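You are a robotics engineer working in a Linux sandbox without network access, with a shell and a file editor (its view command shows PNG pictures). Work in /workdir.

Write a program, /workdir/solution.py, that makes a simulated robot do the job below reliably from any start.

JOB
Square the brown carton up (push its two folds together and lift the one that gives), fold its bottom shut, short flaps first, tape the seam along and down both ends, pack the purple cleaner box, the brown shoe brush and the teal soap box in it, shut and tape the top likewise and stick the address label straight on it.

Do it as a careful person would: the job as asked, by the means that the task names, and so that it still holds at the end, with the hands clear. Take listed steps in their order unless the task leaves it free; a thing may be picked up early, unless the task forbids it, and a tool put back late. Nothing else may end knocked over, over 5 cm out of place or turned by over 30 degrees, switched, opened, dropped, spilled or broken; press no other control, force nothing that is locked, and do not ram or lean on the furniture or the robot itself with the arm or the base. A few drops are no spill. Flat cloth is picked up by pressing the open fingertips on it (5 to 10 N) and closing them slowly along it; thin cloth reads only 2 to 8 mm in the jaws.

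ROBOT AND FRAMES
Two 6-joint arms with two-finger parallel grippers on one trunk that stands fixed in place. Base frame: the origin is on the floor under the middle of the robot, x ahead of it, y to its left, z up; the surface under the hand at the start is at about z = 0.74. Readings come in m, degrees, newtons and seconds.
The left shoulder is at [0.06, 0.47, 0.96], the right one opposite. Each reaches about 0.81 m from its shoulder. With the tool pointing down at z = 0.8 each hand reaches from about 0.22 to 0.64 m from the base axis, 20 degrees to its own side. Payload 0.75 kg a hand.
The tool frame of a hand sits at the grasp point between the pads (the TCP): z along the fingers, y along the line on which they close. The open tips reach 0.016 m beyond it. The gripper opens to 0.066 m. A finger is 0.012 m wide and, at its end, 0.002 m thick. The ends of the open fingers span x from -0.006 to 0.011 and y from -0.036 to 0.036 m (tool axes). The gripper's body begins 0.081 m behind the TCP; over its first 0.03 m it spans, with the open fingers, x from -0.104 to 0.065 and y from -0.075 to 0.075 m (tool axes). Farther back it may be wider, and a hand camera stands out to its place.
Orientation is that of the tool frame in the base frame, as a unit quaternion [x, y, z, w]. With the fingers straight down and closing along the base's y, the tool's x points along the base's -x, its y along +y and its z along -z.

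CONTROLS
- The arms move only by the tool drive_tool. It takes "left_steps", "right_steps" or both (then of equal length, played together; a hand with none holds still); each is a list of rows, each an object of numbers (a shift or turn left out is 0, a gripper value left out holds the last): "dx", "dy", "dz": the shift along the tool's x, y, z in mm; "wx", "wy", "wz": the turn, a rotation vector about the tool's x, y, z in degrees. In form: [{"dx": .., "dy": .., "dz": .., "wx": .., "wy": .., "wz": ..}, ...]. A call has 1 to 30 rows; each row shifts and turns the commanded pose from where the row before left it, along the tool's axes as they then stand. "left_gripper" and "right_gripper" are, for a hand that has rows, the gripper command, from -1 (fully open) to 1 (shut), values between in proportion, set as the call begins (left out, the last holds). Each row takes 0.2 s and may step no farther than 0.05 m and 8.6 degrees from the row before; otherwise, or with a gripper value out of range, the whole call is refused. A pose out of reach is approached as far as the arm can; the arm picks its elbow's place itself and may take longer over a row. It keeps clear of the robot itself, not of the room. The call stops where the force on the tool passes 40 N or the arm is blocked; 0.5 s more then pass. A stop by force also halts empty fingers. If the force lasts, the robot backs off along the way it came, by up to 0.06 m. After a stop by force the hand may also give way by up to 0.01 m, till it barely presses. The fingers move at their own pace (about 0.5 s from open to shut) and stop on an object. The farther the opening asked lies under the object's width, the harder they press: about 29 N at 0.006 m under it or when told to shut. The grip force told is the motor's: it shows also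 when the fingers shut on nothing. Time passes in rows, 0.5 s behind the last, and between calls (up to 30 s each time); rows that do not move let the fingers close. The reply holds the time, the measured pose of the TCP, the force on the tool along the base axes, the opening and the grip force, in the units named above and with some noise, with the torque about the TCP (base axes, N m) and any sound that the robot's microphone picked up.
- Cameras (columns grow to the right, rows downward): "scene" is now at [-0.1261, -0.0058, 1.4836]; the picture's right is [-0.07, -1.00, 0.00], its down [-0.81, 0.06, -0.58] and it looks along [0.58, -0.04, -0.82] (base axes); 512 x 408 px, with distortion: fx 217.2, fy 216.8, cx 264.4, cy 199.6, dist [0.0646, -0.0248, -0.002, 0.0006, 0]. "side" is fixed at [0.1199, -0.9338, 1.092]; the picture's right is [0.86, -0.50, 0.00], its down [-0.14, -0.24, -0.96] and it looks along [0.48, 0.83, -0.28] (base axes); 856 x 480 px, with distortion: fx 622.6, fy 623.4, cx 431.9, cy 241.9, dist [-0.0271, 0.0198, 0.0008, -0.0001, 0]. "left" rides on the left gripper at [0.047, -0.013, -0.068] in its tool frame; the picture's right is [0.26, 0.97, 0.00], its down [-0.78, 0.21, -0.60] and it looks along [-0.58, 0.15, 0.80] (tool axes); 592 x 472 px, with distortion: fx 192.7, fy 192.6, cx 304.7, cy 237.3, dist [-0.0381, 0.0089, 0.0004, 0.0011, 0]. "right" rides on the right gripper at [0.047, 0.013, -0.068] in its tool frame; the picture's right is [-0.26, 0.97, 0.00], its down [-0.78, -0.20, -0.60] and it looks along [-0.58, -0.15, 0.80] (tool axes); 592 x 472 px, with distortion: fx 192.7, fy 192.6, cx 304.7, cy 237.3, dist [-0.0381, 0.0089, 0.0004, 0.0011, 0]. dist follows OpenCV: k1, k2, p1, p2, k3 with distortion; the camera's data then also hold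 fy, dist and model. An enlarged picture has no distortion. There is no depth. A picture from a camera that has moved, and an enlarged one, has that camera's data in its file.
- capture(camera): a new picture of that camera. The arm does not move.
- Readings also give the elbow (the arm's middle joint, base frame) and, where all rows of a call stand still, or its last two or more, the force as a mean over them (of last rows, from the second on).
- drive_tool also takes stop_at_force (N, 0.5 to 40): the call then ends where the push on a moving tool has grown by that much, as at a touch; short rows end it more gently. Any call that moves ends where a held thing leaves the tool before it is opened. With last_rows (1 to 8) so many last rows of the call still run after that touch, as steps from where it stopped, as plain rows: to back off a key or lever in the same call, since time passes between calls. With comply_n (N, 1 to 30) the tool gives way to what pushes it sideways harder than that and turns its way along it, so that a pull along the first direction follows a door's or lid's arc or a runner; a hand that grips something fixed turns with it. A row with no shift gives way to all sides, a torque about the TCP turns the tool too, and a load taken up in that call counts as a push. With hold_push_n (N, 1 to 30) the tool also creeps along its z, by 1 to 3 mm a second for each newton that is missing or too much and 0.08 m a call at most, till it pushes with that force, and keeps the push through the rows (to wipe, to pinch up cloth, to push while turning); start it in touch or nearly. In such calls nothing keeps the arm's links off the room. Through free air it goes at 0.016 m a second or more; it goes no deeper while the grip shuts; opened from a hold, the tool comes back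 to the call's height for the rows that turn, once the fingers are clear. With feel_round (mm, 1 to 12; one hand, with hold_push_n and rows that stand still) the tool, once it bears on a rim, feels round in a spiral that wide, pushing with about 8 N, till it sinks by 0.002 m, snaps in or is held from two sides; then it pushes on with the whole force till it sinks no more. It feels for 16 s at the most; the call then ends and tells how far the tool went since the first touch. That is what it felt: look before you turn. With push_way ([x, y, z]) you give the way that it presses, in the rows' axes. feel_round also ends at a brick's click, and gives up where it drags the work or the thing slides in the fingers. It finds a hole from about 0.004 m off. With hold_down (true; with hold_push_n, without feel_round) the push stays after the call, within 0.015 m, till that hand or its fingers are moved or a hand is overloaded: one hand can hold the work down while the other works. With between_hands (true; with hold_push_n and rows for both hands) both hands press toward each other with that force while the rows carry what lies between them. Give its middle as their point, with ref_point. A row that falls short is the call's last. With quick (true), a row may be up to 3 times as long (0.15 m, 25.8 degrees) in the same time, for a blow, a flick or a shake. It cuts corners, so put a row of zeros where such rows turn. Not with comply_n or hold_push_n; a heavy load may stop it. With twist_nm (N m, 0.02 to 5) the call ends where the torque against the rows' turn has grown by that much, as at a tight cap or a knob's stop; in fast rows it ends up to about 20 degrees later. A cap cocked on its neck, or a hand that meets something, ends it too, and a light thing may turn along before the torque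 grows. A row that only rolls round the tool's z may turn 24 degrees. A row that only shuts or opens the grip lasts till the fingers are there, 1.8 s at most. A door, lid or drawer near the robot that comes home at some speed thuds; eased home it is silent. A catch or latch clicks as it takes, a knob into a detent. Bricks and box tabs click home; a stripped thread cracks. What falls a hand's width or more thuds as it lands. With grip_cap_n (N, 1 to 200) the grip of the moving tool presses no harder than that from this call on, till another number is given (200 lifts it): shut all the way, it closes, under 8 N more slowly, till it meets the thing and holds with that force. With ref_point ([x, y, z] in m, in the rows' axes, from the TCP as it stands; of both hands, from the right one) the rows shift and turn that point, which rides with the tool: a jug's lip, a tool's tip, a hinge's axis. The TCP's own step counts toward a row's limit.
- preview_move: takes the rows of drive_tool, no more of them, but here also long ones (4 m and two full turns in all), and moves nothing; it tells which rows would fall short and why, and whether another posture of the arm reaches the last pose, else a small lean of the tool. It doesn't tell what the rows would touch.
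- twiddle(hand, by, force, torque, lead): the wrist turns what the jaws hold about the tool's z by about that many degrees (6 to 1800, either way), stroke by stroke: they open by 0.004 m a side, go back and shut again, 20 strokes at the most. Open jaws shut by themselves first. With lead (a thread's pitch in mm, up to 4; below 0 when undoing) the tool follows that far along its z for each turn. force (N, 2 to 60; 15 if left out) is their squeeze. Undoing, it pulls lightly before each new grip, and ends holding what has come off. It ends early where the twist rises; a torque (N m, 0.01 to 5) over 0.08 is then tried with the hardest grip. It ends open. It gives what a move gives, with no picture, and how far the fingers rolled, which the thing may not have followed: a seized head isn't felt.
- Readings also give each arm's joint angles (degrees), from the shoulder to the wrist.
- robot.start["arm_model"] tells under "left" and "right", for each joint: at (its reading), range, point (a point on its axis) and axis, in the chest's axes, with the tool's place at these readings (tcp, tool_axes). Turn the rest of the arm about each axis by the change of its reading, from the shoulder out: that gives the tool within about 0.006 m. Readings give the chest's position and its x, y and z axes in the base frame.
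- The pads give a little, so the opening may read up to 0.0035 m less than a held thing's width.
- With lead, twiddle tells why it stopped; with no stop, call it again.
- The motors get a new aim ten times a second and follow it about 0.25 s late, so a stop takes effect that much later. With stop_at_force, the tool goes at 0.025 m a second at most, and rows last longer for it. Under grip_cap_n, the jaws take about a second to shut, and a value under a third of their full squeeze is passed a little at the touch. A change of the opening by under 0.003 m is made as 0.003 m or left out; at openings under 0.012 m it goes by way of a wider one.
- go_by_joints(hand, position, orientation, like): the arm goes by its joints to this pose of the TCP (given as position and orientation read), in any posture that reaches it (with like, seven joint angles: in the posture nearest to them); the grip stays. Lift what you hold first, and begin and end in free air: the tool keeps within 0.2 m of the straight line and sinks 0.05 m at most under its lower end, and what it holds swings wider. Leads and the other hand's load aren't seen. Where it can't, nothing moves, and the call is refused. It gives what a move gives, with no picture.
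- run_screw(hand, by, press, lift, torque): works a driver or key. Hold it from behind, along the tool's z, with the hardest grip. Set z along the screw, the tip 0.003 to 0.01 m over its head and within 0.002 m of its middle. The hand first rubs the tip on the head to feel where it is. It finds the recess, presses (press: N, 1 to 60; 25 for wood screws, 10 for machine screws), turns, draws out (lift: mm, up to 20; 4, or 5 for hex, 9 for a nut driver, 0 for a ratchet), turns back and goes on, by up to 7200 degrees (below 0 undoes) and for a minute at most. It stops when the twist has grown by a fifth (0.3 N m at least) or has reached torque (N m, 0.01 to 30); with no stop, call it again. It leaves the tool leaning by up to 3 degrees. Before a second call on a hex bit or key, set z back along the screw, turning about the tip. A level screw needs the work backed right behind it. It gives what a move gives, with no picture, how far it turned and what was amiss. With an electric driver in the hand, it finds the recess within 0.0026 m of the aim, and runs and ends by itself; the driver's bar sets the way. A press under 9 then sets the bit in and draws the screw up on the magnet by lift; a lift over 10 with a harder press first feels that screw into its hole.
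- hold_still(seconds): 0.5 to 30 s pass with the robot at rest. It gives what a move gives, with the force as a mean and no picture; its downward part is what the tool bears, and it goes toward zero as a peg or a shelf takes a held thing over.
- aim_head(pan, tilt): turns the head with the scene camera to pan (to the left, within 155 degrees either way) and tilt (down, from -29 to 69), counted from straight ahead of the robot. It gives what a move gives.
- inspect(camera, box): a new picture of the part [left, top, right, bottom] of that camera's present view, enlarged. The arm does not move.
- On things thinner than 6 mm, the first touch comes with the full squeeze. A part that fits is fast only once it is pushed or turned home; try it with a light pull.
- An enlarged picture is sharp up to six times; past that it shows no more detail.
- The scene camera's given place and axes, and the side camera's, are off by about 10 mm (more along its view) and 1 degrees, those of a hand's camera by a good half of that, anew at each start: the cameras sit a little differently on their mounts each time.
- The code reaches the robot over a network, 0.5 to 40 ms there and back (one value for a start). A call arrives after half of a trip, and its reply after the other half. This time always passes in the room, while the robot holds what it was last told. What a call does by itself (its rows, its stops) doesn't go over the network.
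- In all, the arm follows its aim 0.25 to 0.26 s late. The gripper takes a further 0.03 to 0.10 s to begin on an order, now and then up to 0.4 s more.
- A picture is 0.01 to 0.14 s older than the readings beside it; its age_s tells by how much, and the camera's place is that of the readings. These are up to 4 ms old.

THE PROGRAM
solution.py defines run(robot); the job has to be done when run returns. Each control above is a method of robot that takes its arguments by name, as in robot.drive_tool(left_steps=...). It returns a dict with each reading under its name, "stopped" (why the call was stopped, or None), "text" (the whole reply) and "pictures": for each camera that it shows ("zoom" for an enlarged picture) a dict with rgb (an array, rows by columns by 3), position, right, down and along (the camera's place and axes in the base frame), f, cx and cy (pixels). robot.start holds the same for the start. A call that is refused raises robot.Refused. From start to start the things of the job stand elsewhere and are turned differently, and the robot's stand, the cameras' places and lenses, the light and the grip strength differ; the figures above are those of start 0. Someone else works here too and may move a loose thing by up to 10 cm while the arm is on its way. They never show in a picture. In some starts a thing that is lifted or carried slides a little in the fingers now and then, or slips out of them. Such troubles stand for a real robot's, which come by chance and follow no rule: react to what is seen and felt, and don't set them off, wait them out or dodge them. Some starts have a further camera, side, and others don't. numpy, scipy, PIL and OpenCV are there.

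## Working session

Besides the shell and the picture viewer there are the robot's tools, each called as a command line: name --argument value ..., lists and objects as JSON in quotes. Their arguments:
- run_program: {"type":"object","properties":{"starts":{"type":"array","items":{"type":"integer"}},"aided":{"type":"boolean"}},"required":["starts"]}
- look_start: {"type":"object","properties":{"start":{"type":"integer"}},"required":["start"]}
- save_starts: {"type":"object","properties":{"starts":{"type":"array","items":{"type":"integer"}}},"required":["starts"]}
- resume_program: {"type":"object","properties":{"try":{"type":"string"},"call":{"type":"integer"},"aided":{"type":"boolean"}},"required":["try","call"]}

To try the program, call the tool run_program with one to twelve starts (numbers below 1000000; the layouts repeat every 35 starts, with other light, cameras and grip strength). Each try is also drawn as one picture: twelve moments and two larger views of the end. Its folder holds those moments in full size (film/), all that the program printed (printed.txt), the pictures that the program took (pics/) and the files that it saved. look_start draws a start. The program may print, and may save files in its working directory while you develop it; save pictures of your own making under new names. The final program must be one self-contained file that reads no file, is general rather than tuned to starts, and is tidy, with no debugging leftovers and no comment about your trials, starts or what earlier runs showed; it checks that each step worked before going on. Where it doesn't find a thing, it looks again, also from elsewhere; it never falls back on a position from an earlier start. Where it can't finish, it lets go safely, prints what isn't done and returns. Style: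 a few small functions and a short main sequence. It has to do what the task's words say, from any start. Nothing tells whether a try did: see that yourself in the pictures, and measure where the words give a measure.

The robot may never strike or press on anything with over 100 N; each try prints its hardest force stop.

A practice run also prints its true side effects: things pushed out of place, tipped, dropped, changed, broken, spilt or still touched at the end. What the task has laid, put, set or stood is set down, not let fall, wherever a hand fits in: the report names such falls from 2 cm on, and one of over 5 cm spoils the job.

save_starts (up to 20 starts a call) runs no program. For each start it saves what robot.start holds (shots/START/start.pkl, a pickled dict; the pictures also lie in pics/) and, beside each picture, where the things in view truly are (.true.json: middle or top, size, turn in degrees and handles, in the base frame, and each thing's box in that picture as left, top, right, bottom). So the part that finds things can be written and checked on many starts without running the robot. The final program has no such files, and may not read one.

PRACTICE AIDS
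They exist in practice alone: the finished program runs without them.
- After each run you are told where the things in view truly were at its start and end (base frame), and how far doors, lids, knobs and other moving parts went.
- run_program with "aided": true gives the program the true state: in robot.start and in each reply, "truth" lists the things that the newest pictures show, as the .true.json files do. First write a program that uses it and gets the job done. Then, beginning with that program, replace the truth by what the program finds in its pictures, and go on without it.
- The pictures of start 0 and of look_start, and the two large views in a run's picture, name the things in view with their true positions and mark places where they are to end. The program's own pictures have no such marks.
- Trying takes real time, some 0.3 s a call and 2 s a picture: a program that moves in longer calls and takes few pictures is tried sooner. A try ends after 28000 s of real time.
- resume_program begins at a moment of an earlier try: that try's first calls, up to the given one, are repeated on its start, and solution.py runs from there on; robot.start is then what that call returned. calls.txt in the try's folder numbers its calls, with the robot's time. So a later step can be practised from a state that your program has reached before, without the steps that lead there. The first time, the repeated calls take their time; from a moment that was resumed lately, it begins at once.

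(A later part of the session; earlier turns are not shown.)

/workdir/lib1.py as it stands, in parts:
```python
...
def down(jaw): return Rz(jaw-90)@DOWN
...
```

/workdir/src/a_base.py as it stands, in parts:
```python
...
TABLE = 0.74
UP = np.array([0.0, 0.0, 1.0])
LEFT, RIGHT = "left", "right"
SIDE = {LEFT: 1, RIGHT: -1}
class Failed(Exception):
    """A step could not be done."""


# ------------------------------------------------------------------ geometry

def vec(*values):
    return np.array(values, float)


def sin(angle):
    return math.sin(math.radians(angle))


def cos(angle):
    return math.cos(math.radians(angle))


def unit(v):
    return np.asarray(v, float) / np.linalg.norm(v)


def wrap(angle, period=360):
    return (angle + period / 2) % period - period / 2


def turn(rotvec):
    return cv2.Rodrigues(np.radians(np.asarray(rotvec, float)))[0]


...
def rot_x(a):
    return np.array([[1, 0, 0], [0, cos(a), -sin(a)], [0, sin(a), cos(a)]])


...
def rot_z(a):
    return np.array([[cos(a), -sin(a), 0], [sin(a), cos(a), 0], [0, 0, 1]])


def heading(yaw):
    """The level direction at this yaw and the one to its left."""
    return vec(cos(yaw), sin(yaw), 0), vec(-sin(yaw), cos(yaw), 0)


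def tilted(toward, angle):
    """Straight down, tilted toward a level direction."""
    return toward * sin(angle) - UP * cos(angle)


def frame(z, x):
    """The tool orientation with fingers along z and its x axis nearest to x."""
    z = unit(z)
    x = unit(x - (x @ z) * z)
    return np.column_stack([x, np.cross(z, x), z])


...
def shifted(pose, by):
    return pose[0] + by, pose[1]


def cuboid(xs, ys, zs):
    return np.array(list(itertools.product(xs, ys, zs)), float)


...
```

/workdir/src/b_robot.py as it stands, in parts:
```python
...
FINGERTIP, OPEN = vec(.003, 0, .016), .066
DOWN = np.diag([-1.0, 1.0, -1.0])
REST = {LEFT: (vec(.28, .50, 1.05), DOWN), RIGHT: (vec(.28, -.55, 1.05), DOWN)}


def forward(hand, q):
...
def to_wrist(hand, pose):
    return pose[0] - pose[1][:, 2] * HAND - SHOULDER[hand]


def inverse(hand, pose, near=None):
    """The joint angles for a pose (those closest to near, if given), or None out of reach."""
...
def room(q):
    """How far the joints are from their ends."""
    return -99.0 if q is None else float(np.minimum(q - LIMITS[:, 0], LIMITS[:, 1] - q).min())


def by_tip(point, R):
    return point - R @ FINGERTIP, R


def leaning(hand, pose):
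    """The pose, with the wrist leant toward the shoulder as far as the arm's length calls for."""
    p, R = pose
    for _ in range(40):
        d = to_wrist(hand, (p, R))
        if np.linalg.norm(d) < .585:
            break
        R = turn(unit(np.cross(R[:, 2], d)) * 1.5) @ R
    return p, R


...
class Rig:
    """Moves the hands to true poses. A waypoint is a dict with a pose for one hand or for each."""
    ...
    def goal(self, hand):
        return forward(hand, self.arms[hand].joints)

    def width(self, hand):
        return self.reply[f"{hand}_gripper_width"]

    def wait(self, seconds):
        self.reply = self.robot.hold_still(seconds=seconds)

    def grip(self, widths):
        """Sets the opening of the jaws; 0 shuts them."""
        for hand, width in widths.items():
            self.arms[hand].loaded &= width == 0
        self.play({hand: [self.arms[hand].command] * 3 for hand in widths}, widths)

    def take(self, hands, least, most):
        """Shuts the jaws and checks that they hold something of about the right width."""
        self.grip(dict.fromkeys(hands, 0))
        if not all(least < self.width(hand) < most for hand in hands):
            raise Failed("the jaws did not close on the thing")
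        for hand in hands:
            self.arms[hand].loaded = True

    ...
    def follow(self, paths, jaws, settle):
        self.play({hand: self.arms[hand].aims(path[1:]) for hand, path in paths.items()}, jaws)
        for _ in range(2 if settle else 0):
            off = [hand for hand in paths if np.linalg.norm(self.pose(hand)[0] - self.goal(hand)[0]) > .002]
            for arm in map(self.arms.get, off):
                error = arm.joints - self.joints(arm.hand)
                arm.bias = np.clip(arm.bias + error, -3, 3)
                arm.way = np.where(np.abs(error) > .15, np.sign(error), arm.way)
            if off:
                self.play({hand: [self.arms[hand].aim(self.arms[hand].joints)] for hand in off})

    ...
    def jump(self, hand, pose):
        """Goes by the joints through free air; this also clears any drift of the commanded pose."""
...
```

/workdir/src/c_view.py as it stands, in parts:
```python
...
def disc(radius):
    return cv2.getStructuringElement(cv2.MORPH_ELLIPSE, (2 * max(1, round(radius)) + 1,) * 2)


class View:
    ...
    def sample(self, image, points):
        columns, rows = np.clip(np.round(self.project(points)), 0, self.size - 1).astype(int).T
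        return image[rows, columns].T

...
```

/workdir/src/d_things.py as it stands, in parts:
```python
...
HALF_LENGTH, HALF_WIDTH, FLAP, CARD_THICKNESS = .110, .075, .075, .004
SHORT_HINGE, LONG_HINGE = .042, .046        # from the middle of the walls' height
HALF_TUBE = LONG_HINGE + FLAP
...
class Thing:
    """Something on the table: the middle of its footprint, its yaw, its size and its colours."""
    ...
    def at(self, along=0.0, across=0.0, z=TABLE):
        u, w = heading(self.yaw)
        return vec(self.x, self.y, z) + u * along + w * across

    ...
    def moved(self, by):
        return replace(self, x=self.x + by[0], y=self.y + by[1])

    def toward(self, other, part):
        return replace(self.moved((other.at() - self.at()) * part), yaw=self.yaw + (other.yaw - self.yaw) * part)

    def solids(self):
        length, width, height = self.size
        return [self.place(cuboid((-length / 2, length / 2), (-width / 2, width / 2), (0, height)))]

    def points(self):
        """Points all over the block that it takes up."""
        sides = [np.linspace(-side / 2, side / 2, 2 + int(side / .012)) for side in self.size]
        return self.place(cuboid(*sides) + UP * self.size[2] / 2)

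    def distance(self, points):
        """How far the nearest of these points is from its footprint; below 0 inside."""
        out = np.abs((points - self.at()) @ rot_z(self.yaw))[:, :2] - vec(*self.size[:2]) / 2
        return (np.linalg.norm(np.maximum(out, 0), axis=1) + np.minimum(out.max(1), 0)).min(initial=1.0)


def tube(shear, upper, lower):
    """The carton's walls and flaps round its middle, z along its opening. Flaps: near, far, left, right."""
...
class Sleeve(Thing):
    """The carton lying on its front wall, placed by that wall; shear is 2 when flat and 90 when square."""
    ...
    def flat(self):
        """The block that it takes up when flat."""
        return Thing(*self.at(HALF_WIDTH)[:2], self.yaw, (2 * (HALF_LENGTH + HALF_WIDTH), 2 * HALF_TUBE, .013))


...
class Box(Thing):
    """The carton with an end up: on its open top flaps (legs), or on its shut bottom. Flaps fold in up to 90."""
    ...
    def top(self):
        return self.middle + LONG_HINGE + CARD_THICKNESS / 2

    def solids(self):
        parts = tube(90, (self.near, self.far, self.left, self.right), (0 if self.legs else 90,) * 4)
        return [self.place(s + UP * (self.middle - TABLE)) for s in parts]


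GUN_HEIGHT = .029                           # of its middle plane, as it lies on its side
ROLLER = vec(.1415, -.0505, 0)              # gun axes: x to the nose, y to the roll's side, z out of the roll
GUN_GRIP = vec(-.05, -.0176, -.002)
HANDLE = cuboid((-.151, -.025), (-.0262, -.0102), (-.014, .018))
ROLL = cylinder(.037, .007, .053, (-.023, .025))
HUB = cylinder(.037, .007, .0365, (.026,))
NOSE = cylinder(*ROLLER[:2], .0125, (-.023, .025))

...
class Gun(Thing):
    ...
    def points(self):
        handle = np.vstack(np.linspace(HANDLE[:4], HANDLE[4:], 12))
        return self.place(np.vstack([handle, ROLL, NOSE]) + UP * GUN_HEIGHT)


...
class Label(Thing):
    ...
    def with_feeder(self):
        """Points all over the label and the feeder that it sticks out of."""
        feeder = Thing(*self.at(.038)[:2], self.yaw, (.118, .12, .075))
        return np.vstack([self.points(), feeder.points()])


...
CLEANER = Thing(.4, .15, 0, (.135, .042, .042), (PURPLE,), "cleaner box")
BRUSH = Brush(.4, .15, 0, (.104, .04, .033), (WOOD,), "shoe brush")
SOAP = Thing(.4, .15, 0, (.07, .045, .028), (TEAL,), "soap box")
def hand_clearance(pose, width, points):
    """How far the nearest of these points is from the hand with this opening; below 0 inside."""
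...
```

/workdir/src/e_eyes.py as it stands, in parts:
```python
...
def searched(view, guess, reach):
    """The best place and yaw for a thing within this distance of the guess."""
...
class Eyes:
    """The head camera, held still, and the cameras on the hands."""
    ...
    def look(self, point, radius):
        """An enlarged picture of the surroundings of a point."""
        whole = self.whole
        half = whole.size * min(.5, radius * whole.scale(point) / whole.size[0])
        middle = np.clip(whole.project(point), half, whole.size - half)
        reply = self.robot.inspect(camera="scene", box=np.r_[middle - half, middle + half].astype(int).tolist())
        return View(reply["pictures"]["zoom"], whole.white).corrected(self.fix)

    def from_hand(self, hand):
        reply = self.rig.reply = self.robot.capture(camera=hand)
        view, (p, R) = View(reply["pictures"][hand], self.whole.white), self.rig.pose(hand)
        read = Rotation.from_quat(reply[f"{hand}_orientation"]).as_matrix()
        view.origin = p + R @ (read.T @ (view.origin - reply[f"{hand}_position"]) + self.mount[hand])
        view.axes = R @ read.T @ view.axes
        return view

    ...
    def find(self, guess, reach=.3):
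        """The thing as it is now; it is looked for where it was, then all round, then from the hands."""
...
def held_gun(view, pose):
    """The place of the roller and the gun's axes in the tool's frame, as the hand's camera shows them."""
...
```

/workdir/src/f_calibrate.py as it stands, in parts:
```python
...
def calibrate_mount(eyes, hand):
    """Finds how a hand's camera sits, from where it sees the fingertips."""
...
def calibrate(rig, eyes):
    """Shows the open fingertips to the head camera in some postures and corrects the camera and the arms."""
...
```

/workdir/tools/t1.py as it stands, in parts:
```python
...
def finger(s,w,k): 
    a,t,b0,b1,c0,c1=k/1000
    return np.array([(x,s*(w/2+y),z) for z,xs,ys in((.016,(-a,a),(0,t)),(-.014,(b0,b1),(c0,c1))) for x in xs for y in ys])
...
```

View /workdir/view/m1.png

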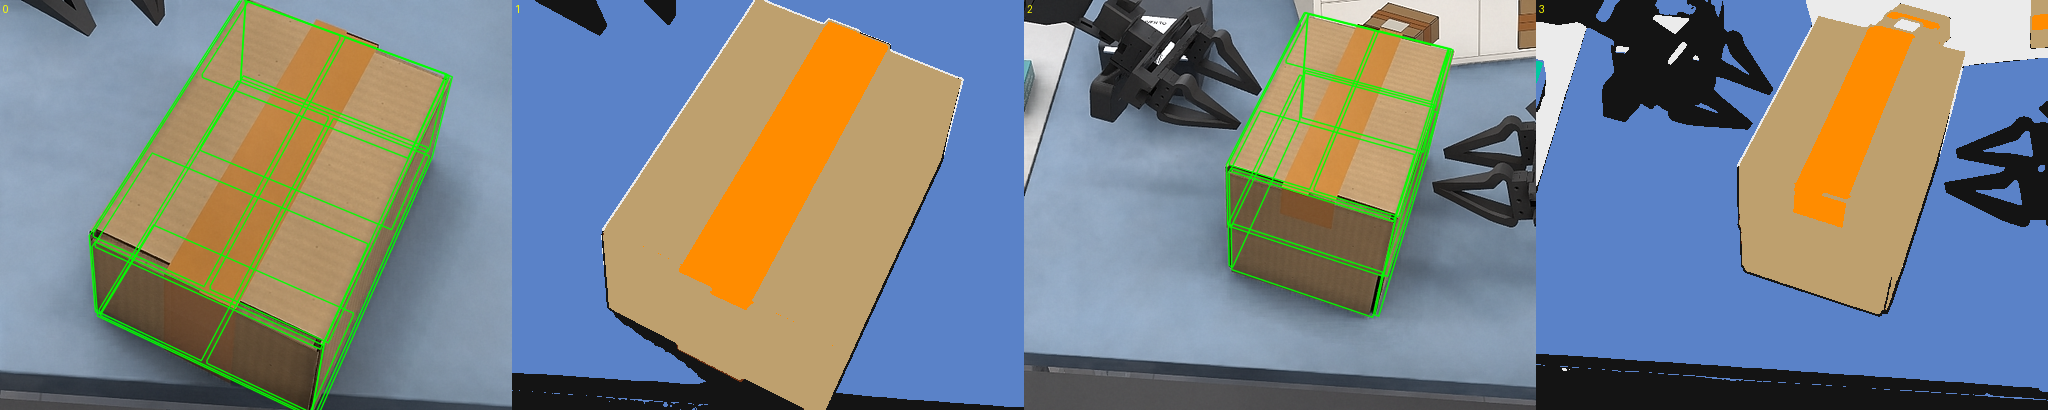

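```bash
cd /workdir && python - <<'E'
p='src/b_robot.py'; s=open(p).read()
s=s.replace('''def by_tip(point, R):
    return point - R @ FINGERTIP, R


def leaning(hand, pose):
    """The pose, with the wrist leant toward the shoulder as far as the arm's length calls for."""
    p, R = pose
    for _ in range(40):
        d = to_wrist(hand, (p, R))
        if np.linalg.norm(d) < .585:
            break
        R = turn(unit(np.cross(R[:, 2], d)) * 1.5) @ R
    return p, R
''','''def reachable(hand, pose):
    """Whether the arm gets there with room to spare, clear of the robot's own platform."""
    x, _, z = pose[0] - pose[1][:, 2] * .12
    return (math.hypot(max(x - .17, 0), max(z - .83, 0)) > .085 and room(inverse(hand, pose)) > 5
            and np.linalg.norm(to_wrist(hand, pose)) < .594)


def by_tip(point, R):
    return point - R @ FINGERTIP, R


def leaning(hand, pose):
    """The pose, with the wrist leant toward the shoulder about the fingertips as far as the reach calls for."""
    tip = pose[0] + pose[1] @ FINGERTIP
    for _ in range(50):
        d = to_wrist(hand, pose)
        if np.linalg.norm(d) < .588:
            break
        pose = by_tip(tip, turn(unit(np.cross(pose[1][:, 2], d))) @ pose[1])
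    return pose


def raised(waypoint, by):
    """A waypoint that much higher, or shifted by that vector; the hands lean if they have to."""
    return {hand: leaning(hand, shifted(pose, by if np.ndim(by) else UP * by)) for hand, pose in waypoint.items()}


def backed(waypoint, by):
    """A waypoint drawn back along the fingers."""
    return {hand: leaning(hand, shifted(pose, -pose[1][:, 2] * by)) for hand, pose in waypoint.items()}
''')
s=s.replace('''    def width(self, hand):''','''    def goals(self):
        return {hand: self.goal(hand) for hand in SIDE}

    def lag(self, hand):
        """How far something keeps the hand from its goal."""
        return np.linalg.norm(self.pose(hand)[0] - self.goal(hand)[0])

    def width(self, hand):''')
s=s.replace("if np.linalg.norm(self.pose(hand)[0] - self.goal(hand)[0]) > .002]","if self.lag(hand) > .002]")
open(p,'w').write(s)
p='src/d_things.py'; s=open(p).read()
s=s.replace('''    def solids(self):
        middle = vec(HALF_WIDTH * cos(self.shear), 0, CARD_THICKNESS + HALF_WIDTH * sin(self.shear))
        return [self.place(s @ rot_x(90).T + middle) for s in tube(self.shear, (0,) * 4, (0,) * 4)]
''','''    def centre(self):
        return self.at(HALF_WIDTH * cos(self.shear), 0, TABLE + CARD_THICKNESS + HALF_WIDTH * sin(self.shear))

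    def solids(self):
        return [s @ (rot_z(self.yaw) @ rot_x(90)).T + self.centre() for s in tube(self.shear, (0,) * 4, (0,) * 4)]
''')
s=s.replace('''        return [self.place(s + UP * (self.middle - TABLE)) for s in parts]
''','''        return [self.place(s + UP * (self.middle - TABLE)) for s in parts]

    def on_flap(self, flap, angle, radius, off):
        """A point this far from an upper flap's hinge and off its outer face, and the way that the flap folds."""
        u, w = heading(self.yaw)
        inward = {"near": u, "far": -u, "left": -w, "right": w}[flap]
        half, hinge = (HALF_LENGTH, SHORT_HINGE) if flap in ("near", "far") else (HALF_WIDTH, LONG_HINGE)
        way, normal = UP * cos(angle) + inward * sin(angle), UP * sin(angle) - inward * cos(angle)
        return self.at(z=self.middle + hinge) - inward * half + way * radius + normal * off, inward
''')
s=s.replace('''    def toward(self, other, part):''','''    def is_at(self, other, distance, angle):
        return math.hypot(self.x - other.x, self.y - other.y) < distance and abs(self.yaw - other.yaw) < angle

    def toward(self, other, part):''')
open(p,'w').write(s)
E
cat > src/g_job.py <<'E'


# ------------------------------------------------------------------ the table and what stands on it

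class Job:
    """The robot, and what is known of the things."""

    def __init__(self, robot):
        self.robot, self.rig = robot, Rig(robot)
        self.eyes = Eyes(self.rig)
        self.edge = self.clutter = self.label = self.gun = self.carton = None
        self.goods = {}                     # those that still lie on the table
        self.put_back = None                # how to be rid of what the hands hold

    def find_carton(self, guess=None):
        self.carton = self.eyes.find(guess or self.carton)
        return self.carton

    def approach(self, thing, hover, **how):
        """Brings the hands to hover(thing) and returns the thing as seen then; follows it if it was moved."""
        for _ in range(4):
            self.rig.swing(hover(thing), **how)
            before, thing = thing, self.eyes.find(thing)
            if thing.is_at(before, .012, 8):
                return thing
        raise Failed(f"the {thing.name} does not stay put")

    def obstacles(self, but):
        """Points on everything on the table but this thing."""
        carton = self.carton.flat() if isinstance(self.carton, Sleeve) else self.carton
        things = [thing for thing in (carton, *self.goods.values()) if thing.name != but.name]
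        return np.vstack([self.clutter, self.label.with_feeder(), *(thing.points() for thing in things)])


def front_edge(view):
    """The x at which the table begins: there the picture gets bright."""
    xs = np.arange(.17, .42, .003)
    light = view.sample(view.light, cuboid(xs, np.arange(-.5, .1, .02), (TABLE,)))
    level = np.percentile(light.reshape(len(xs), -1), 25, axis=1)
    return xs[2:-2][np.argmax(level[4:] - level[:-4])]


def clutter_in(view, edge):
    """Points over those parts of the left side of the table that are not bare."""
    covered = cv2.morphologyEx(1 - np.isin(view.kind, (MAT, PALE)).astype(np.uint8), cv2.MORPH_OPEN, disc(3))
    grid = cuboid(np.arange(edge + .02, .66, .01), np.arange(.2, .8, .01), (TABLE,))
    return grid[(view.sample(covered, grid) > 0) & np.isin(view.sample(view.kind, grid), (TEAL, DARK, TAPE, RED))]


def survey(job):
    rig, eyes = job.rig, job.eyes
    calibrate_mount(eyes, RIGHT)
    for hand in SIDE:
        rig.jump(hand, REST[hand])
    rig.grip(dict.fromkeys(SIDE, OPEN))
    calibrate_mount(eyes, RIGHT)
    calibrate(rig, eyes)
    rig.swing(REST)
    left, middle, right = (eyes.look(vec(.45, y, TABLE), .44) for y in (.45, .1, -.33))
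    job.edge = front_edge(right)
    job.clutter = clutter_in(left, job.edge) + UP * .04
    job.label = eyes.find(searched(middle, Label(.57, .1, 0), .25))
    job.goods = {good.name: eyes.find(searched(middle, good, .3)) for good in (CLEANER, BRUSH, SOAP)}
    job.gun = eyes.find(searched(right, Gun(.45, -.45, 0), .3))
    job.find_carton(searched(right, Sleeve(.45, -.15, -90), .3))


def squaring_spot(job):
    """Where the flat carton lies well for both hands, clear of the gun."""
    gun = job.gun.points()
    for y in np.arange(-.11, .1, .01):
        spot = Sleeve(job.edge + .105, y, -90)
        hand = at_fold(spot, RIGHT, 35, .28, -.005)
        if spot.flat().distance(gun) > .025 and hand_clearance(hand, OPEN, gun) > .015:
            break
    return spot


def work_spot(job):
    """Where the carton stands to be taped and packed, with room for the gun and for taking the label."""
    feeder = job.label.with_feeder()
    for y in np.arange(-.03, -.105, -.01):
        spot = Box(job.edge + .118, y, -20)
        gun_lane = Thing(*spot.at(.14)[:2], spot.yaw, (.11, .08, 0))
        shut = replace(spot, legs=False).points()
        if (min(spot.distance(feeder), gun_lane.distance(feeder)) > .02
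                and hand_clearance(label_pinch(job.label), .03, shut) > .012):
            break
    return spot
E
cat > src/h_goods.py <<'E'


# ------------------------------------------------------------------ the goods

PACKING = {     # its place along and across the carton; the hand's lean and shift along it, and its tilt to the side
    CLEANER.name: ((0, -.041), (15, 0), 15),
    BRUSH.name: ((-.048, .017), (0, .016), 0),
    SOAP.name: ((.056, .017), (28, -.012), 0)}
CARRY = .15


def holding(good, lean, shift, tilt=0):
    """The left hand across one of the goods."""
    u = heading(good.yaw)[0]
    tips = good.at(shift, 0, TABLE + max(.01, good.size[2] - .024))
    return by_tip(tips, turn(-u * tilt) @ frame(tilted(u, lean), -u))


def opening_for(good):
    return min(good.size[1] + .018, OPEN)


def grasp_room(good, hold, obstacles):
    """The clearance of the open hand on its way down to this grasp; below 0 if it can't be had."""
    pose = holding(good, *hold)
    if not reachable(LEFT, pose) or not reachable(LEFT, leaning(LEFT, shifted(pose, UP * CARRY))):
        return -1.0
    return min(hand_clearance(shifted(pose, UP * up), opening_for(good), obstacles) for up in (0, .025, .05))


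def best_grasp(job, good, holds):
    """Of these holds, taken from either end, the first with enough room: its room, the thing so turned, the hold."""
    obstacles = job.obstacles(good)
    ends = [replace(good, yaw=wrap(good.yaw + 45 + half) - 45) for half in (0, 180)]
    ends.sort(key=lambda end: abs(end.yaw + 45))
    return max(((min(grasp_room(end, hold, obstacles), .005), end, hold) for hold in holds for end in ends),
               key=lambda grasp: grasp[0])


def any_grasp(job, good):
    shifts = (0, good.size[0] / 4, -good.size[0] / 4)
    return best_grasp(job, good, [(lean, shift) for shift in shifts for lean in (0, 15, 28)])


def take_good(job, good, choose):
    """Picks a thing up with the grasp that choose(thing) gives; returns the thing as it lay, and the hold."""
    rig = job.rig

    def hover(thing):
        _, end, hold = choose(thing)
        return raised({LEFT: holding(end, *hold)}, .11)

    job.goods[good.name] = job.approach(good, hover, jaws={LEFT: opening_for(good)})
    clearance, good, hold = choose(job.goods[good.name])
    if clearance < 0:
        raise Failed(f"there is no room for the hand round the {good.name}")
    grasp = {LEFT: holding(good, *hold)}
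    rig.swing(raised(grasp, .045), settle=True)
    rig.move(grasp, step=.015, settle=True)
    rig.take([LEFT], good.size[1] * .55, good.size[1] + .006)
    job.put_back = lambda: set_down(job, good, grasp)
    rig.move(raised(grasp, .04), raised(grasp, CARRY), step=.03)
    return good, hold


def set_down(job, good, place, slack=.018):
    rig = job.rig
    rig.swing(raised(place, CARRY))
    rig.move(raised(place, .035), step=.025, settle=True)
    rig.move(place, step=.006)
    if rig.width(LEFT) < good.size[1] / 2 or rig.lag(LEFT) > .02:
        raise Failed(f"the {good.name} did not get to its place")
    job.put_back = None
    rig.grip({LEFT: min(rig.width(LEFT) + slack, OPEN)})
    rig.move(backed(place, .05), raised(backed(place, .09), .07), step=.03)


def parking_spot(job, good, hold):
    """A free place to the left of the work, from which the thing can be taken for packing."""
    obstacles, least_y = job.obstacles(good), max(squaring_spot(job).y, -.03) + .27
    places = itertools.product(np.arange(job.edge + .04, .58, .02), np.arange(least_y, .68, .02), (0, -90))
    for x, y, yaw in sorted(places, key=lambda p: math.hypot(p[0] - .38, p[1] - least_y)):
        spot = replace(good, x=x, y=y, yaw=yaw)
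        if (np.all(spot.points().min(0)[:2] > (job.edge + .025, least_y)) and spot.distance(obstacles) > .04
                and min(grasp_room(spot, how, obstacles) for how in (hold, PACKING[good.name][1])) > .012):
            return spot
    raise Failed(f"there is no free place for the {good.name}")


def draw_out(job, good):
    """Draws a thing that the jaws can't get round away from the label feeder, with a fingertip on its top."""
    rig, away = job.rig, -heading(job.label.yaw)[0]

    def on_top(thing):
        return {LEFT: leaning(LEFT, by_tip(thing.at(z=TABLE + thing.size[2]), frame(tilted(-away, 13), away)))}

    good = job.approach(good, lambda thing: raised(backed(on_top(thing), .09), away * .02), jaws={LEFT: 0})
    rig.move(backed(on_top(good), .015), step=.02, settle=True)
    pressed = raised(on_top(good), -.008)
    drawn = raised(pressed, away * (.035 + good.size[0] / 2))
    rig.move(pressed, step=.005)
    rig.move(drawn, step=.01)
    rig.move(raised(drawn, .12))
    job.goods[good.name] = job.eyes.find(good.moved(away * .05))


def park(job, name):
    good = job.goods[name] = job.eyes.find(job.goods[name])
    if any_grasp(job, good)[0] < .002:
        draw_out(job, good)
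    good, hold = take_good(job, job.goods[name], lambda thing: any_grasp(job, thing))
    spot = parking_spot(job, good, hold)
    set_down(job, good, raised({LEFT: holding(spot, *hold)}, .001))
    job.goods[name] = spot


def clear_table(job):
    """Moves the goods out of the way of the carton, the most accessible first."""
    waiting = list(job.goods)
    while waiting:
        name = max(waiting, key=lambda name: any_grasp(job, job.goods[name])[0])
        attempt(job, park, name)
        waiting.remove(name)


def pack(job, name):
    (along, across), hold, tilt = PACKING[name]
    job.goods[name] = job.eyes.find(job.goods[name])
    if best_grasp(job, job.goods[name], [hold])[0] < .002:
        park(job, name)
    box = job.find_carton()
    good, _ = take_good(job, job.goods[name], lambda thing: best_grasp(job, thing, [hold]))
    job.rig.move(raised({LEFT: job.rig.goal(LEFT)}, .05))
    box = job.find_carton()
    spot = replace(good, x=box.at(along, across)[0], y=box.at(along, across)[1], yaw=box.yaw)
    set_down(job, good, raised({LEFT: holding(spot, *hold, tilt)}, .01 + .02 * sin(tilt)), slack=.009)
    del job.goods[name]
E
cat > src/i_erect.py <<'E'


# ------------------------------------------------------------------ squaring the carton and standing it up

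def both(pose_of):
    return {hand: pose_of(hand) for hand in SIDE}


def pressing_flat(sleeve):
    u, v = heading(sleeve.yaw)
    return {RIGHT: leaning(RIGHT, by_tip(sleeve.at(.085, 0, TABLE + .013), frame(-UP, -v)))}


def slide_flat(job):
    """Slides the flat carton to where both folds are free, with the open fingertips pressed on it."""
    rig, spot = job.rig, squaring_spot(job)
    for _ in range(4):
        if job.find_carton().is_at(spot, .012, 5):
            return
        sleeve = job.approach(job.carton, lambda s: raised(pressing_flat(s), .1), jaws={RIGHT: OPEN})
        clear_of_feeder = replace(sleeve.toward(spot, .3), x=spot.x + (sleeve.x - spot.x) * .3)
        rig.move(raised(pressing_flat(sleeve), .01), step=.03)
        rig.move(raised(pressing_flat(sleeve), -.022), step=.006)
        rig.move(*(raised(pressing_flat(s), -.022) for s in (clear_of_feeder, spot)), step=.015)
        rig.move(raised(pressing_flat(spot), .14))
        job.carton = spot
    if not job.find_carton().is_at(spot, .025, 10):
        raise Failed("the flat carton does not slide to its place")


def at_fold(sleeve, hand, tilt, along, height):
    """The shut left fingers, or the lower of the open right ones, pointing at a fold of the lying carton."""
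    u, v = heading(sleeve.yaw)
    R = frame(tilted(SIDE[hand] * u, tilt), -v)
    return by_tip(sleeve.at(along, 0, TABLE + height) + R[:, 1] * (OPEN / 2 if hand == RIGHT else 0), R)


def shearing(sleeve, shear, lift, slack=0.0):
    """The left hand as a stop at one fold, and the right one on the arc of the fold that gives."""
    tilt, along, height = (np.interp(shear, (18, 40, 60, 90, 100, 108, 124), values) for values in (
        (40, 40, 45, 62, 62, 62, 62), (-.104, -.109, -.114, -.114, -.12, -.17, -.28),
        (.002, .002, .004, .03, .03, .07, .14)))
    radius, press = np.interp(shear, (15, 60), (.15, .146)) + slack, np.interp(shear, (15, 40, 70), (.01, .006, .002))
    return {LEFT: at_fold(sleeve, LEFT, tilt, along - slack, height + lift[LEFT]),
            RIGHT: at_fold(sleeve, RIGHT, 35, HALF_LENGTH + radius * cos(shear) - press,
                           .004 + radius * sin(shear) + lift[RIGHT])}


def beside_folds(sleeve, height):
    return {LEFT: at_fold(sleeve, LEFT, 40, -.128, height), RIGHT: at_fold(sleeve, RIGHT, 35, .278, height)}


def feel_table(rig, sleeve):
    """How much higher than reckoned each fingertip meets the table."""
    rig.move(beside_folds(sleeve, .012), step=.02, settle=True)
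    rig.move(beside_folds(sleeve, -.007), step=.003)
    return {hand: rig.pose(hand)[0][2] - pose[0][2] for hand, pose in beside_folds(sleeve, 0).items()}


def square_up(job):
    """Pushes the folds together, lifts the right one, and bends the carton past square, as it springs back."""
    rig = job.rig
    if job.find_carton(replace(job.carton, shear=job.carton.shear + 1)).shear < 12:
        job.carton = replace(job.carton, shear=2)
        slide_flat(job)
    sleeve = job.approach(job.carton, lambda s: beside_folds(s, .1), jaws={LEFT: 0, RIGHT: OPEN})
    lift, first = feel_table(rig, sleeve), min(sleeve.shear, 80)
    rig.move(beside_folds(sleeve, .012 + .15 * sin(first - 2)) | {LEFT: beside_folds(sleeve, .01)[LEFT]}, step=.02)
    rig.move(shearing(sleeve, first, lift, .02), step=.015, settle=True)
    rig.move(*(shearing(sleeve, first + more, lift) for more in (0, 5, 10, 16, 23)), step=.007)
    if rig.lag(LEFT) + rig.lag(RIGHT) > .026:
        raise Failed("the folds do not give")
    job.carton = replace(sleeve, shear=60)
    rig.move(*(shearing(sleeve, shear, lift) for shear in range(36, 141, 8) if shear > first + 23), step=.018)
    rig.wait(12)
    rig.move(*({RIGHT: shearing(sleeve, shear, lift, slack)[RIGHT]} for shear, slack in (
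        (128, .014), (115, .024), (100, .03), (85, .04), (65, .09))), step=.025)
    if not 80 < job.find_carton(replace(sleeve, shear=90)).shear < 104:
        raise Failed("the carton is not square")


def pinching(pivot, yaw, upright, dip, back=0.0):
    """Both hands on the short bottom flaps of the carton, turned up so far about the far edge of its front wall."""
    u, v, up = (rot_z(yaw) @ rot_x(-upright)).T
    middle, way = pivot - v * (HALF_TUBE + .095 + back) + up * .079, v * cos(dip) - up * sin(dip)
    return both(lambda hand: by_tip(middle - SIDE[hand] * u * .112, frame(way + SIDE[hand] * u * .2, -up)))


def far_edge(sleeve):
    return sleeve.at(HALF_WIDTH * cos(sleeve.shear), HALF_TUBE)


def least_dip(sleeve):
    """How steeply the hands must point down to keep off the robot's platform."""
    for dip in range(34, 66, 2):
        if all(reachable(*hand) for hand in pinching(far_edge(sleeve), sleeve.yaw, 0, dip, .03).items()):
            break
    return dip


def stand_up(job):
    """Stands the carton on its top flaps."""
    rig, spot = job.rig, Box(job.edge + .115, -.01, -90)
    rig.move({hand: shifted(pose, UP * max(0, 1.0 - pose[0][2])) for hand, pose in rig.goals().items()})
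    sleeve = job.approach(job.carton, lambda s: raised(pinching(far_edge(s), s.yaw, 0, least_dip(s), .035), .15),
                          jaws=dict.fromkeys(SIDE, .04))
    start, end, dip = far_edge(sleeve), spot.at(0, -.079), least_dip(sleeve)
    rig.move(pinching(start, sleeve.yaw, 0, dip, .035), settle=True)
    rig.move(pinching(start, sleeve.yaw, 0, dip), step=.012, settle=True)
    rig.take(SIDE, .001, .008)
    path = [pinching(start + (end - start) * part + UP * .025, sleeve.toward(spot, part).yaw, 80 * part, dip)
            for part in np.linspace(0, 1, 7)]
    job.put_back = lambda: rig.move(path[0], raised(path[0], -.02), step=.02)
    rig.move(*path, step=.025, settle=True)
    rig.move(raised(path[-1], -.025), step=.005)
    job.put_back = None
    rig.grip(dict.fromkeys(SIDE, .04))
    rig.move(raised(path[-1], .045), step=.02)
    job.find_carton(spot)
E
cat > src/j_fold.py <<'E'


# ------------------------------------------------------------------ folding, turning and opening the flaps

SHORT, LONG = {LEFT: "near", RIGHT: "far"}, {LEFT: "left", RIGHT: "right"}


def cradle(box, flap, angle, radius, off, tilt):
    """The upper of two open fingers on a flap; the lower one is outside the wall."""
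    point, inward = box.on_flap(flap, angle, radius, off)
    x = np.cross(UP, inward)
    return by_tip(point - (inward * cos(tilt) + UP * sin(tilt)) * OPEN / 2, frame(tilted(inward, tilt), -x * np.sign(x[0])))


def outward(box, waypoint, by, flaps=LONG):
    """A waypoint with each hand shifted away from its flap's side of the carton."""
    return {hand: shifted(pose, -box.on_flap(flaps[hand], 0, 0, 0)[1] * by) for hand, pose in waypoint.items()}


def creasing(box, angle):
    radius, off, tilt = (np.interp(angle, (0, 60, 90, 120, 152), values) for values in (
        (.052, .045, .042, .045, .054), (.005, .005, .001, -.003, -.014), (40, 37, 35, 31, 27)))
    return both(lambda hand: cradle(box, SHORT[hand], angle, radius, off, tilt))


def crease_bottom(job):
    """Folds both short flaps far into the carton at once, so that they stay shut and it does not tip."""
    rig = job.rig
    rig.move(outward(job.carton, rig.goals(), .05, SHORT), jaws=dict.fromkeys(SIDE, OPEN))
    box = job.approach(job.carton, lambda b: raised(outward(b, creasing(b, -15), .025, SHORT), .06))
    rig.move(creasing(box, -15), settle=True)
    rig.move(*(creasing(box, angle) for angle in np.linspace(0, 152, 9)), step=.015)
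    jammed = max(map(rig.lag, SIDE)) > .03
    rig.wait(9)
    out = creasing(box, 90)
    rig.move(creasing(box, 130), creasing(box, 100), raised(out, .03), raised(outward(box, out, .04, SHORT), .14),
             step=.03)
    job.find_carton(replace(box, near=95, far=95))
    if jammed:
        raise Failed("the short flaps did not fold in")


def on_long_flaps(box):
    """Both hands pinching the upright long flaps from above."""
    u = heading(box.yaw)[0]
    return {LEFT: by_tip(box.at(-.05, .077, box.middle + .096), frame(tilted(u, 32), -u)),
            RIGHT: by_tip(box.at(.05, -.077, box.middle + .096), frame(-UP, u))}


def turn_to_work(job):
    """Carries the carton to the work spot and turns its seam to where the gun can follow it."""
    rig, spot = job.rig, work_spot(job)
    if job.find_carton().is_at(spot, .015, 7):
        return
    box = job.approach(job.carton, lambda b: raised(on_long_flaps(b), .06), jaws=dict.fromkeys(SIDE, .04), settle=True)
    rig.move(on_long_flaps(box), step=.02, settle=True)
    rig.take(SIDE, .001, .008)
    job.put_back = lambda: rig.move(raised(rig.goals(), -.015), step=.006)
    rig.move(*(raised(on_long_flaps(box.toward(spot, part)), .018) for part in np.linspace(0, 1, 8)), step=.025,
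             settle=True)
    rig.move(raised(on_long_flaps(spot), .001), step=.006)
    job.put_back = None
    rig.grip(dict.fromkeys(SIDE, .04))
    rig.move(raised(on_long_flaps(spot), .06), step=.025)
    if not job.find_carton(box.toward(spot, 1)).is_at(spot, .025, 10):
        raise Failed("the carton is not at the work spot")


def folding(box, angle, hands=SIDE, radius=None):
    """The hands on the long flaps; at 90 and beyond they hold them shut."""
    radius = radius or np.interp(angle, (20, 70), (.058, .04))
    off = np.interp(angle, (90, 100), (.005, -.012))
    return {hand: cradle(box, LONG[hand], min(angle, 90), radius, off, np.interp(angle, (0, 70), (45, 38)))
            for hand in hands}


def hold_shut(job, box):
    """Presses both long flaps shut; then the right hand leaves and the left one stays."""
    rig = job.rig
    rig.move(folding(box, 75), folding(box, 90), folding(box, 100), step=.01)
    if max(map(rig.lag, SIDE)) > .026:
        raise Failed("the long flaps do not shut")
    rig.wait(5)
    rig.move(folding(box, 70, [RIGHT]), folding(box, 30, [RIGHT], .09), backed(folding(box, 30, [RIGHT], .09), .06))
    job.find_carton(replace(box, near=90, far=90, left=90, right=50))


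def shut_bottom(job):
    rig = job.rig
    rig.move(outward(job.carton, rig.goals(), .05), jaws=dict.fromkeys(SIDE, OPEN))
    box = job.approach(job.carton, lambda b: folding(b, -30, radius=.15))
    rig.move(folding(box, -18), settle=True)
    rig.move(*(folding(box, angle) for angle in (5, 20, 40, 60)), step=.013)
    hold_shut(job, box)


def spit(box, height, angle, half):
    """Both open hands end-on against the long walls, with the carton turned over by this angle."""
    w = heading(box.yaw)[1]
    up, x = turn(-w * angle) @ UP, turn(-w * (angle - 15)) @ UP
    middle, lean = box.at(z=TABLE + height) - up * .016, 11 * x[2]
    return both(lambda hand: by_tip(middle + SIDE[hand] * w * half, frame(-SIDE[hand] * w * cos(lean) - x * sin(lean), x)))


def turn_over(job):
    """Squeezes the carton between the hands and rolls it onto its taped bottom."""
    rig, spot, height = job.rig, work_spot(job), job.carton.middle - TABLE
    box = job.approach(job.carton, lambda b: spit(b, height + .1, 0, .115), jaws=dict.fromkeys(SIDE, OPEN))
    rig.move(spit(box, height, 0, .1), settle=True)
    rig.move(spit(box, height, 0, .066), step=.006)
    angles = np.linspace(0, 180, 13)
    heights = np.interp(angles, (0, 25, 110, 145, 180), (.145, .195, .195, .16, .09))
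    rig.move(*(spit(box.toward(spot, min(1, angle / 70)), height, angle, .066) for angle, height in zip(angles, heights)),
             step=.02)
    rig.move(spit(spot, .07, 180, .066), step=.015)
    rig.move(spit(spot, .054, 180, .066), step=.004)
    rig.move(spit(spot, .054, 180, .1), spit(spot, .2, 180, .13), step=.025)
    job.find_carton(replace(spot, legs=False))


def spreading(box, angle):
    def pose(hand):
        point, inward = box.on_flap(LONG[hand], angle, .05, np.interp(angle, (-50, 0), (-.006, -.036)))
        return by_tip(point - SIDE[hand] * heading(box.yaw)[0] * .02, frame(tilted(inward, 20), inward))

    return both(pose)


def open_top(job):
    """Bends both long top flaps outward, to let the hand in."""
    rig = job.rig
    box = job.approach(job.carton, lambda b: raised(spreading(b, 0), .07), jaws=dict.fromkeys(SIDE, 0))
    rig.move(spreading(box, 0), settle=True)
    rig.move(*(spreading(box, angle) for angle in np.linspace(0, -95, 8)), step=.018)
    rig.wait(3)
    rig.move(spreading(box, -60), raised(spreading(box, -50), .12))
    rig.swing({RIGHT: (vec(.3, box.y - .3, 1.0), DOWN)})
    box = job.find_carton(replace(box, left=-45, right=-45))
    if max(box.left, box.right) > -25:
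        raise Failed("the long flaps did not stay open")


def on_short_flaps(box, angle):
    """The shut fingers on the short top flaps, each hand leaning to its own side."""
    w, off = heading(box.yaw)[1], np.interp(angle, (60, 115), (.005, -.002))

    def pose(hand, tilt, off):
        point, inward = box.on_flap(SHORT[hand], angle, .052, off)
        x = SIDE[hand] * w
        return leaning(hand, by_tip(point, frame(tilted(inward, tilt) * cos(20) - x * sin(20), x)))

    return {LEFT: pose(LEFT, np.interp(angle, (0, 90), (35, 28)), off),
            RIGHT: pose(RIGHT, 0, off + np.interp(angle, (0, 60), (.008, 0)))}


def crease_top(job):
    rig = job.rig
    box = job.approach(job.carton, lambda b: raised(outward(b, on_short_flaps(b, -15), .02, SHORT), .06),
                       jaws=dict.fromkeys(SIDE, 0))
    rig.move(on_short_flaps(box, -15), settle=True)
    rig.move(*(on_short_flaps(box, angle) for angle in np.linspace(0, 115, 7)), step=.015)
    rig.wait(6)
    rig.move(on_short_flaps(box, 90), raised(on_short_flaps(box, 80), .06), step=.03)
    box = job.find_carton(replace(box, near=68, far=68))
    if min(box.near, box.far) < 35:
        raise Failed("the short flaps did not fold in")


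def wedge(box):
    """The open right hand holding both short top flaps down: one with its far tip, one with its near finger."""
    u = heading(box.yaw)[0]
    R = turn(u * 12) @ frame(tilted(u, 28), -heading(box.yaw)[1])
    return {RIGHT: by_tip(box.at(.055, -.025, box.middle + .044) - R[:, 1] * np.sign(R[:, 1] @ u) * OPEN / 2, R)}


def shut_top(job):
    """Folds the left long flap over the short ones while they are held down, then the right one."""
    rig, box = job.rig, job.find_carton()
    rig.swing(folding(box, -55, [LEFT], .17), jaws={LEFT: OPEN})
    box = job.approach(box, lambda b: raised(wedge(b), .07), jaws={RIGHT: OPEN})
    rig.move(folding(box, -72, [LEFT], .11) | raised(wedge(box), .04), settle=True)
    rig.move(raised(wedge(box), -.006), step=.008)
    rig.move(*(folding(box, angle, [LEFT]) for angle in (-60, -40, -20, 0, 20, 40, 55)), step=.016)
    rig.move(*(outward(box, backed(wedge(box), back), out) for back, out in ((.06, .01), (.13, .05))), step=.025)
    rig.swing(folding(box, -45, [RIGHT], .17))
    rig.move(folding(box, -72, [RIGHT], .11))
    rig.move(*(folding(box, angle, [RIGHT]) for angle in (-60, -40, -20, 0, 20, 40, 55)), step=.02)
    hold_shut(job, box)
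E
cat > src/k_tape.py <<'E'


# ------------------------------------------------------------------ taping

def on_handle(gun):
    return {RIGHT: (gun.place(GUN_GRIP + UP * GUN_HEIGHT), rot_z(gun.yaw) @ rot_x(180))}


def gun_at(roller, axes, held):
    """The right hand's pose that puts the roller there and turns the gun to these axes."""
    R = axes @ held[1].T
    return {RIGHT: (roller - R @ held[0], R)}


def see_gun(job):
    return held_gun(job.eyes.from_hand(RIGHT), job.rig.pose(RIGHT))


def take_gun(job):
    rig = job.rig
    gun = job.gun = job.approach(job.gun, lambda g: raised(on_handle(g), .15), jaws={RIGHT: .055})
    rig.move(raised(on_handle(gun), .04), settle=True)
    rig.move(on_handle(gun), step=.015, settle=True)
    rig.take([RIGHT], .016, .03)
    job.put_back = lambda: lay_gun_down(job)
    nose = heading(gun.yaw)[0]                # the gun sags about its nose as the handle rises
    rig.move(*(raised(on_handle(gun), .19 * (UP * sin(a) + nose * (1 - cos(a)))) for a in (15, 30, 45)),
             raised(on_handle(gun), UP * .22 + nose * .05), step=.025)


def lay_gun_down(job):
    rig, roller, axes = job.rig, job.gun.place(ROLLER + UP * GUN_HEIGHT), rot_z(job.gun.yaw)
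    job.put_back = None
    rig.swing(raised(gun_at(roller, axes, see_gun(job)), .16))
    place = gun_at(roller, axes, see_gun(job))
    rig.move(raised(place, .03), settle=True)
    rig.move(raised(place, -.004), step=.005)
    rig.grip({RIGHT: .055})
    rig.move(backed(place, .05), raised(backed(place, .08), .12), step=.03)


class Strip:
    """Leads the roller over a shut carton, from its far end toward the robot."""

    def __init__(self, job):
        self.job, self.rig, self.held = job, job.rig, see_gun(job)

    def pose(self, along, height, lean, across=0.0):
        box = self.job.carton
        u, w = heading(box.yaw)
        nose = tilted(u, lean)
        return gun_at(box.at(along, across, box.top + height), np.column_stack([nose, np.cross(-w, nose), -w]), self.held)

    def roll(self, *places, step=.007, settle=False):
        """Returns whether tape was heard to come off the roll."""
        self.rig.heard.clear()
        self.rig.move(*(self.pose(*place) for place in places), step=step, settle=settle)
        return "rip" in self.rig.heard

    def swing(self, *place):
        self.rig.swing(self.pose(*place), self.held[0])
        self.held = see_gun(self.job)

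    def tack(self):
        """Shuts the right flap with the roller and holds both flaps with a short piece, torn off upward."""
        self.rig.swing(self.pose(.045, .13, 0, -.02))
        self.held = see_gun(self.job)
        self.roll((.045, .07, 0, -.018), step=.03, settle=True)
        stuck = self.roll((.045, -.01, 0, -.013), (-.005, -.01, 0), step=.008)
        self.roll((0, .15, 0), step=.025)
        self.held = see_gun(self.job)
        return stuck

    def far_end(self):
        self.roll((.16, .07, -8), (.152, -.035, -8), step=.035, settle=True)
        stuck = self.roll((.093, -.035, -8), (.093, -.008, -8))
        self.roll((.116, .002, -6), (.116, .026, -3), (.098, .026, 0))
        return stuck

    def seam(self):
        self.roll((.098, -.008, 0), (-.1, -.008, 0), step=.008)

    def near_end(self):
        self.roll((-.1, .012, 0))
        self.swing(-.105, .032, 68)
        self.roll((-.14, .02, 68), (-.14, -.008, 68), step=.01)
        self.roll((-.098, -.006, 70))
        self.roll((-.15, -.006, 70), step=.012)

    def tear_off(self):
        self.swing(-.2, .06, 30)
        self.roll((-.2, .14, 20), step=.025)


def bare_places(job):
    """Which of the seam and the near end show no tape."""
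    box = job.carton
    view = job.eyes.look(box.at(z=box.top), .2)
    places = {"seam": [box.at(along, 0, box.top) for along in np.linspace(-.095, .095, 12)],
              "near end": [box.at(-.114, across, box.top - .02) for across in (-.006, 0, .006)]}
    seen = {name: np.array(points)[view.sample(view.light, np.array(points)) > .22] for name, points in places.items()}
    return [name for name, points in seen.items() if (view.sample(view.hue[..., 0], points) < .27).sum() > 1]


def tape(job):
    """Tapes the seam and both ends of the carton, which the left hand holds."""
    rig = job.rig
    take_gun(job)
    job.find_carton()
    strip = Strip(job)
    if not (strip.tack() or strip.tack()):
        raise Failed("the tape does not take")
    far_end = False
    for _ in range(3):
        job.find_carton(replace(job.carton, right=90))
        far_end |= strip.far_end()
        strip.seam()
        strip.near_end()
        strip.tear_off()
        rig.swing(strip.pose(0, .15, 0, -.16))
        strip.held = see_gun(job)
        job.find_carton()
        bare = bare_places(job) + ["far end"] * (not far_end)
        if not bare:
            break
    rig.move(backed({LEFT: rig.goal(LEFT)}, .03), raised(backed({LEFT: rig.goal(LEFT)}, .09), .04))
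    lay_gun_down(job)
    if bare:
        raise Failed("no tape on the " + " and the ".join(bare))
E
cat > src/l_label.py <<'E'


# ------------------------------------------------------------------ the label

PINCHED = .037                              # from the label's middle to the fingertips


def label_pinch(label, dip=24, z=None):
    """The left fingers above and below the label's near edge, coming from the left and dipping with the label."""
    along, across = heading(label.yaw)
    R = turn(across * dip) @ frame(heading(label.yaw - 38)[0], heading(label.yaw - 128)[0])
    return by_tip(label.at(-PINCHED, 0, z or TABLE + label.size[2]), R)


def take_label(job):
    rig = job.rig
    label = job.label = job.approach(job.label, lambda l: raised(backed({LEFT: label_pinch(l)}, .06), .09),
                                     jaws={LEFT: .024})
    pinch, back = {LEFT: label_pinch(label)}, -heading(label.yaw)[0]
    rig.move(backed(pinch, .035), settle=True)
    rig.move(pinch, step=.008, settle=True)
    rig.grip({LEFT: 0})
    rig.move(raised(pinch, back * .03 + UP * .012), raised(pinch, back * .07 + UP * .07), step=.01)
    rig.move(raised(pinch, back * .08 + UP * .14))


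def laying(spot, height):
    """The hand on the arc by which the label, free end first, comes down on its place."""
    forward_by = .011 + .06 - math.sqrt(.06 ** 2 - min(height, .048) ** 2)
    pose = label_pinch(spot, 45, TABLE + spot.size[2] + .011 + height)
    return {LEFT: shifted(pose, heading(spot.yaw)[0] * forward_by)}


def dabbing(spot, along, height):
    u, w = heading(spot.yaw)
    return {RIGHT: leaning(RIGHT, by_tip(spot.at(along, 0, TABLE + spot.size[2] + height), frame(tilted(w, 22), -u)))}


def label_spot(box):
    return Label(*box.at(0, -.04)[:2], box.yaw, (.09, .06, box.top - TABLE))


def stick_label(job):
    """Lays the label on the top, beside the seam and along it, and presses it down."""
    rig = job.rig
    take_label(job)
    box = job.approach(job.carton, lambda b: laying(label_spot(b), .11) | backed(dabbing(label_spot(b), .04, 0), .14),
                       jaws={RIGHT: 0})
    spot = label_spot(box)
    rig.move(laying(spot, .065), settle=True)
    rig.move(*(laying(spot, height) for height in (.048, .04, .03, .02, .01, 0)), step=.006)
    rig.move(dabbing(spot, .03, .015), settle=True)
    rig.move(dabbing(spot, .03, -.012), step=.005)
    rig.grip({LEFT: .012})
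    rig.move(backed(laying(spot, 0), .04), step=.008)
    rig.move(raised(backed(laying(spot, 0), .1), heading(box.yaw)[1] * .15 + UP * .05))
    for along in (0, -.03):
        rig.move(dabbing(spot, along + .03, .012), dabbing(spot, along, .012), step=.02)
        rig.move(dabbing(spot, along, -.012), step=.006)
    rig.move(dabbing(spot, -.03, .02), backed(dabbing(spot, -.03, .05), .16))
    box, label = job.find_carton(), job.eyes.find(spot)
    if not label.is_at(label_spot(box), .04, 8):
        raise Failed("the label is not straight on the top")
E
cat > src/m_main.py <<'E'


# ------------------------------------------------------------------ the job

def let_go(job):
    """Sets down what the hands hold, and takes them out of the way."""
    rig = job.rig
    put_back, job.put_back = job.put_back, None
    moves = [put_back] if put_back else []
    moves += [lambda: rig.grip({hand: min(rig.width(hand) + .015, OPEN) for hand in SIDE}),
              lambda: rig.move(backed(rig.goals(), .04), step=.02),
              lambda: rig.move({hand: leaning(hand, (vec(*p[:2], max(p[2], 1.03)), R)) for hand, (p, R) in rig.goals().items()}),
              lambda: rig.jump(LEFT, READY[LEFT]), lambda: rig.jump(RIGHT, READY[RIGHT])]
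    for move in moves:
        try:
            move()
        except (Failed, job.robot.Refused) as trouble:
            print(f"While letting go: {trouble}")


def attempt(job, step, *arguments):
    """Does a step, with a few more tries if it fails."""
    for _ in range(4):
        try:
            return step(job, *arguments)
        except (Failed, job.robot.Refused) as trouble:
            print(f"{step.__name__}: {trouble}")
            let_go(job)
    raise GaveUp


def seal_bottom(job):
    shut_bottom(job)
    tape(job)


def seal_top(job):
    shut_top(job)
    tape(job)


STEPS = [("look the table over", survey), ("clear the work place", clear_table),
         ("square the carton up", square_up), ("stand it on its top flaps", stand_up),
         ("fold the short bottom flaps", crease_bottom), ("turn it to the gun", turn_to_work),
         ("shut and tape the bottom", seal_bottom), ("turn it over", turn_over), ("open the top", open_top),
         *((f"pack the {name}", pack, name) for name in PACKING),
         ("fold the short top flaps", crease_top), ("shut and tape the top", seal_top),
         ("stick the label on", stick_label)]


def run(robot):
    job = Job(robot)
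    for number, (_, step, *arguments) in enumerate(STEPS):
        try:
            attempt(job, step, *arguments)
        except GaveUp:
            print("Not done: " + "; ".join(name for name, *_ in STEPS[number:]))
            return
    job.rig.swing(READY)
E
python - <<'E'
p='/workdir/src/a_base.py'; s=open(p).read()
s=s.replace('''    """A step could not be done."""
''','''    """A step could not be done."""


class GaveUp(Exception):
    """A step failed again and again."""
''')
open(p,'w').write(s)
p='/workdir/src/b_robot.py'; s=open(p).read()
s=s.replace('''RIGHT: (vec(.28, -.55, 1.05), DOWN)}
''','''RIGHT: (vec(.28, -.55, 1.05), DOWN)}
READY = {LEFT: (vec(.28, .28, 1.04), DOWN), RIGHT: (vec(.28, -.36, 1.04), DOWN)}
''')
open(p,'w').write(s)
E
```

```text
(no output)
```

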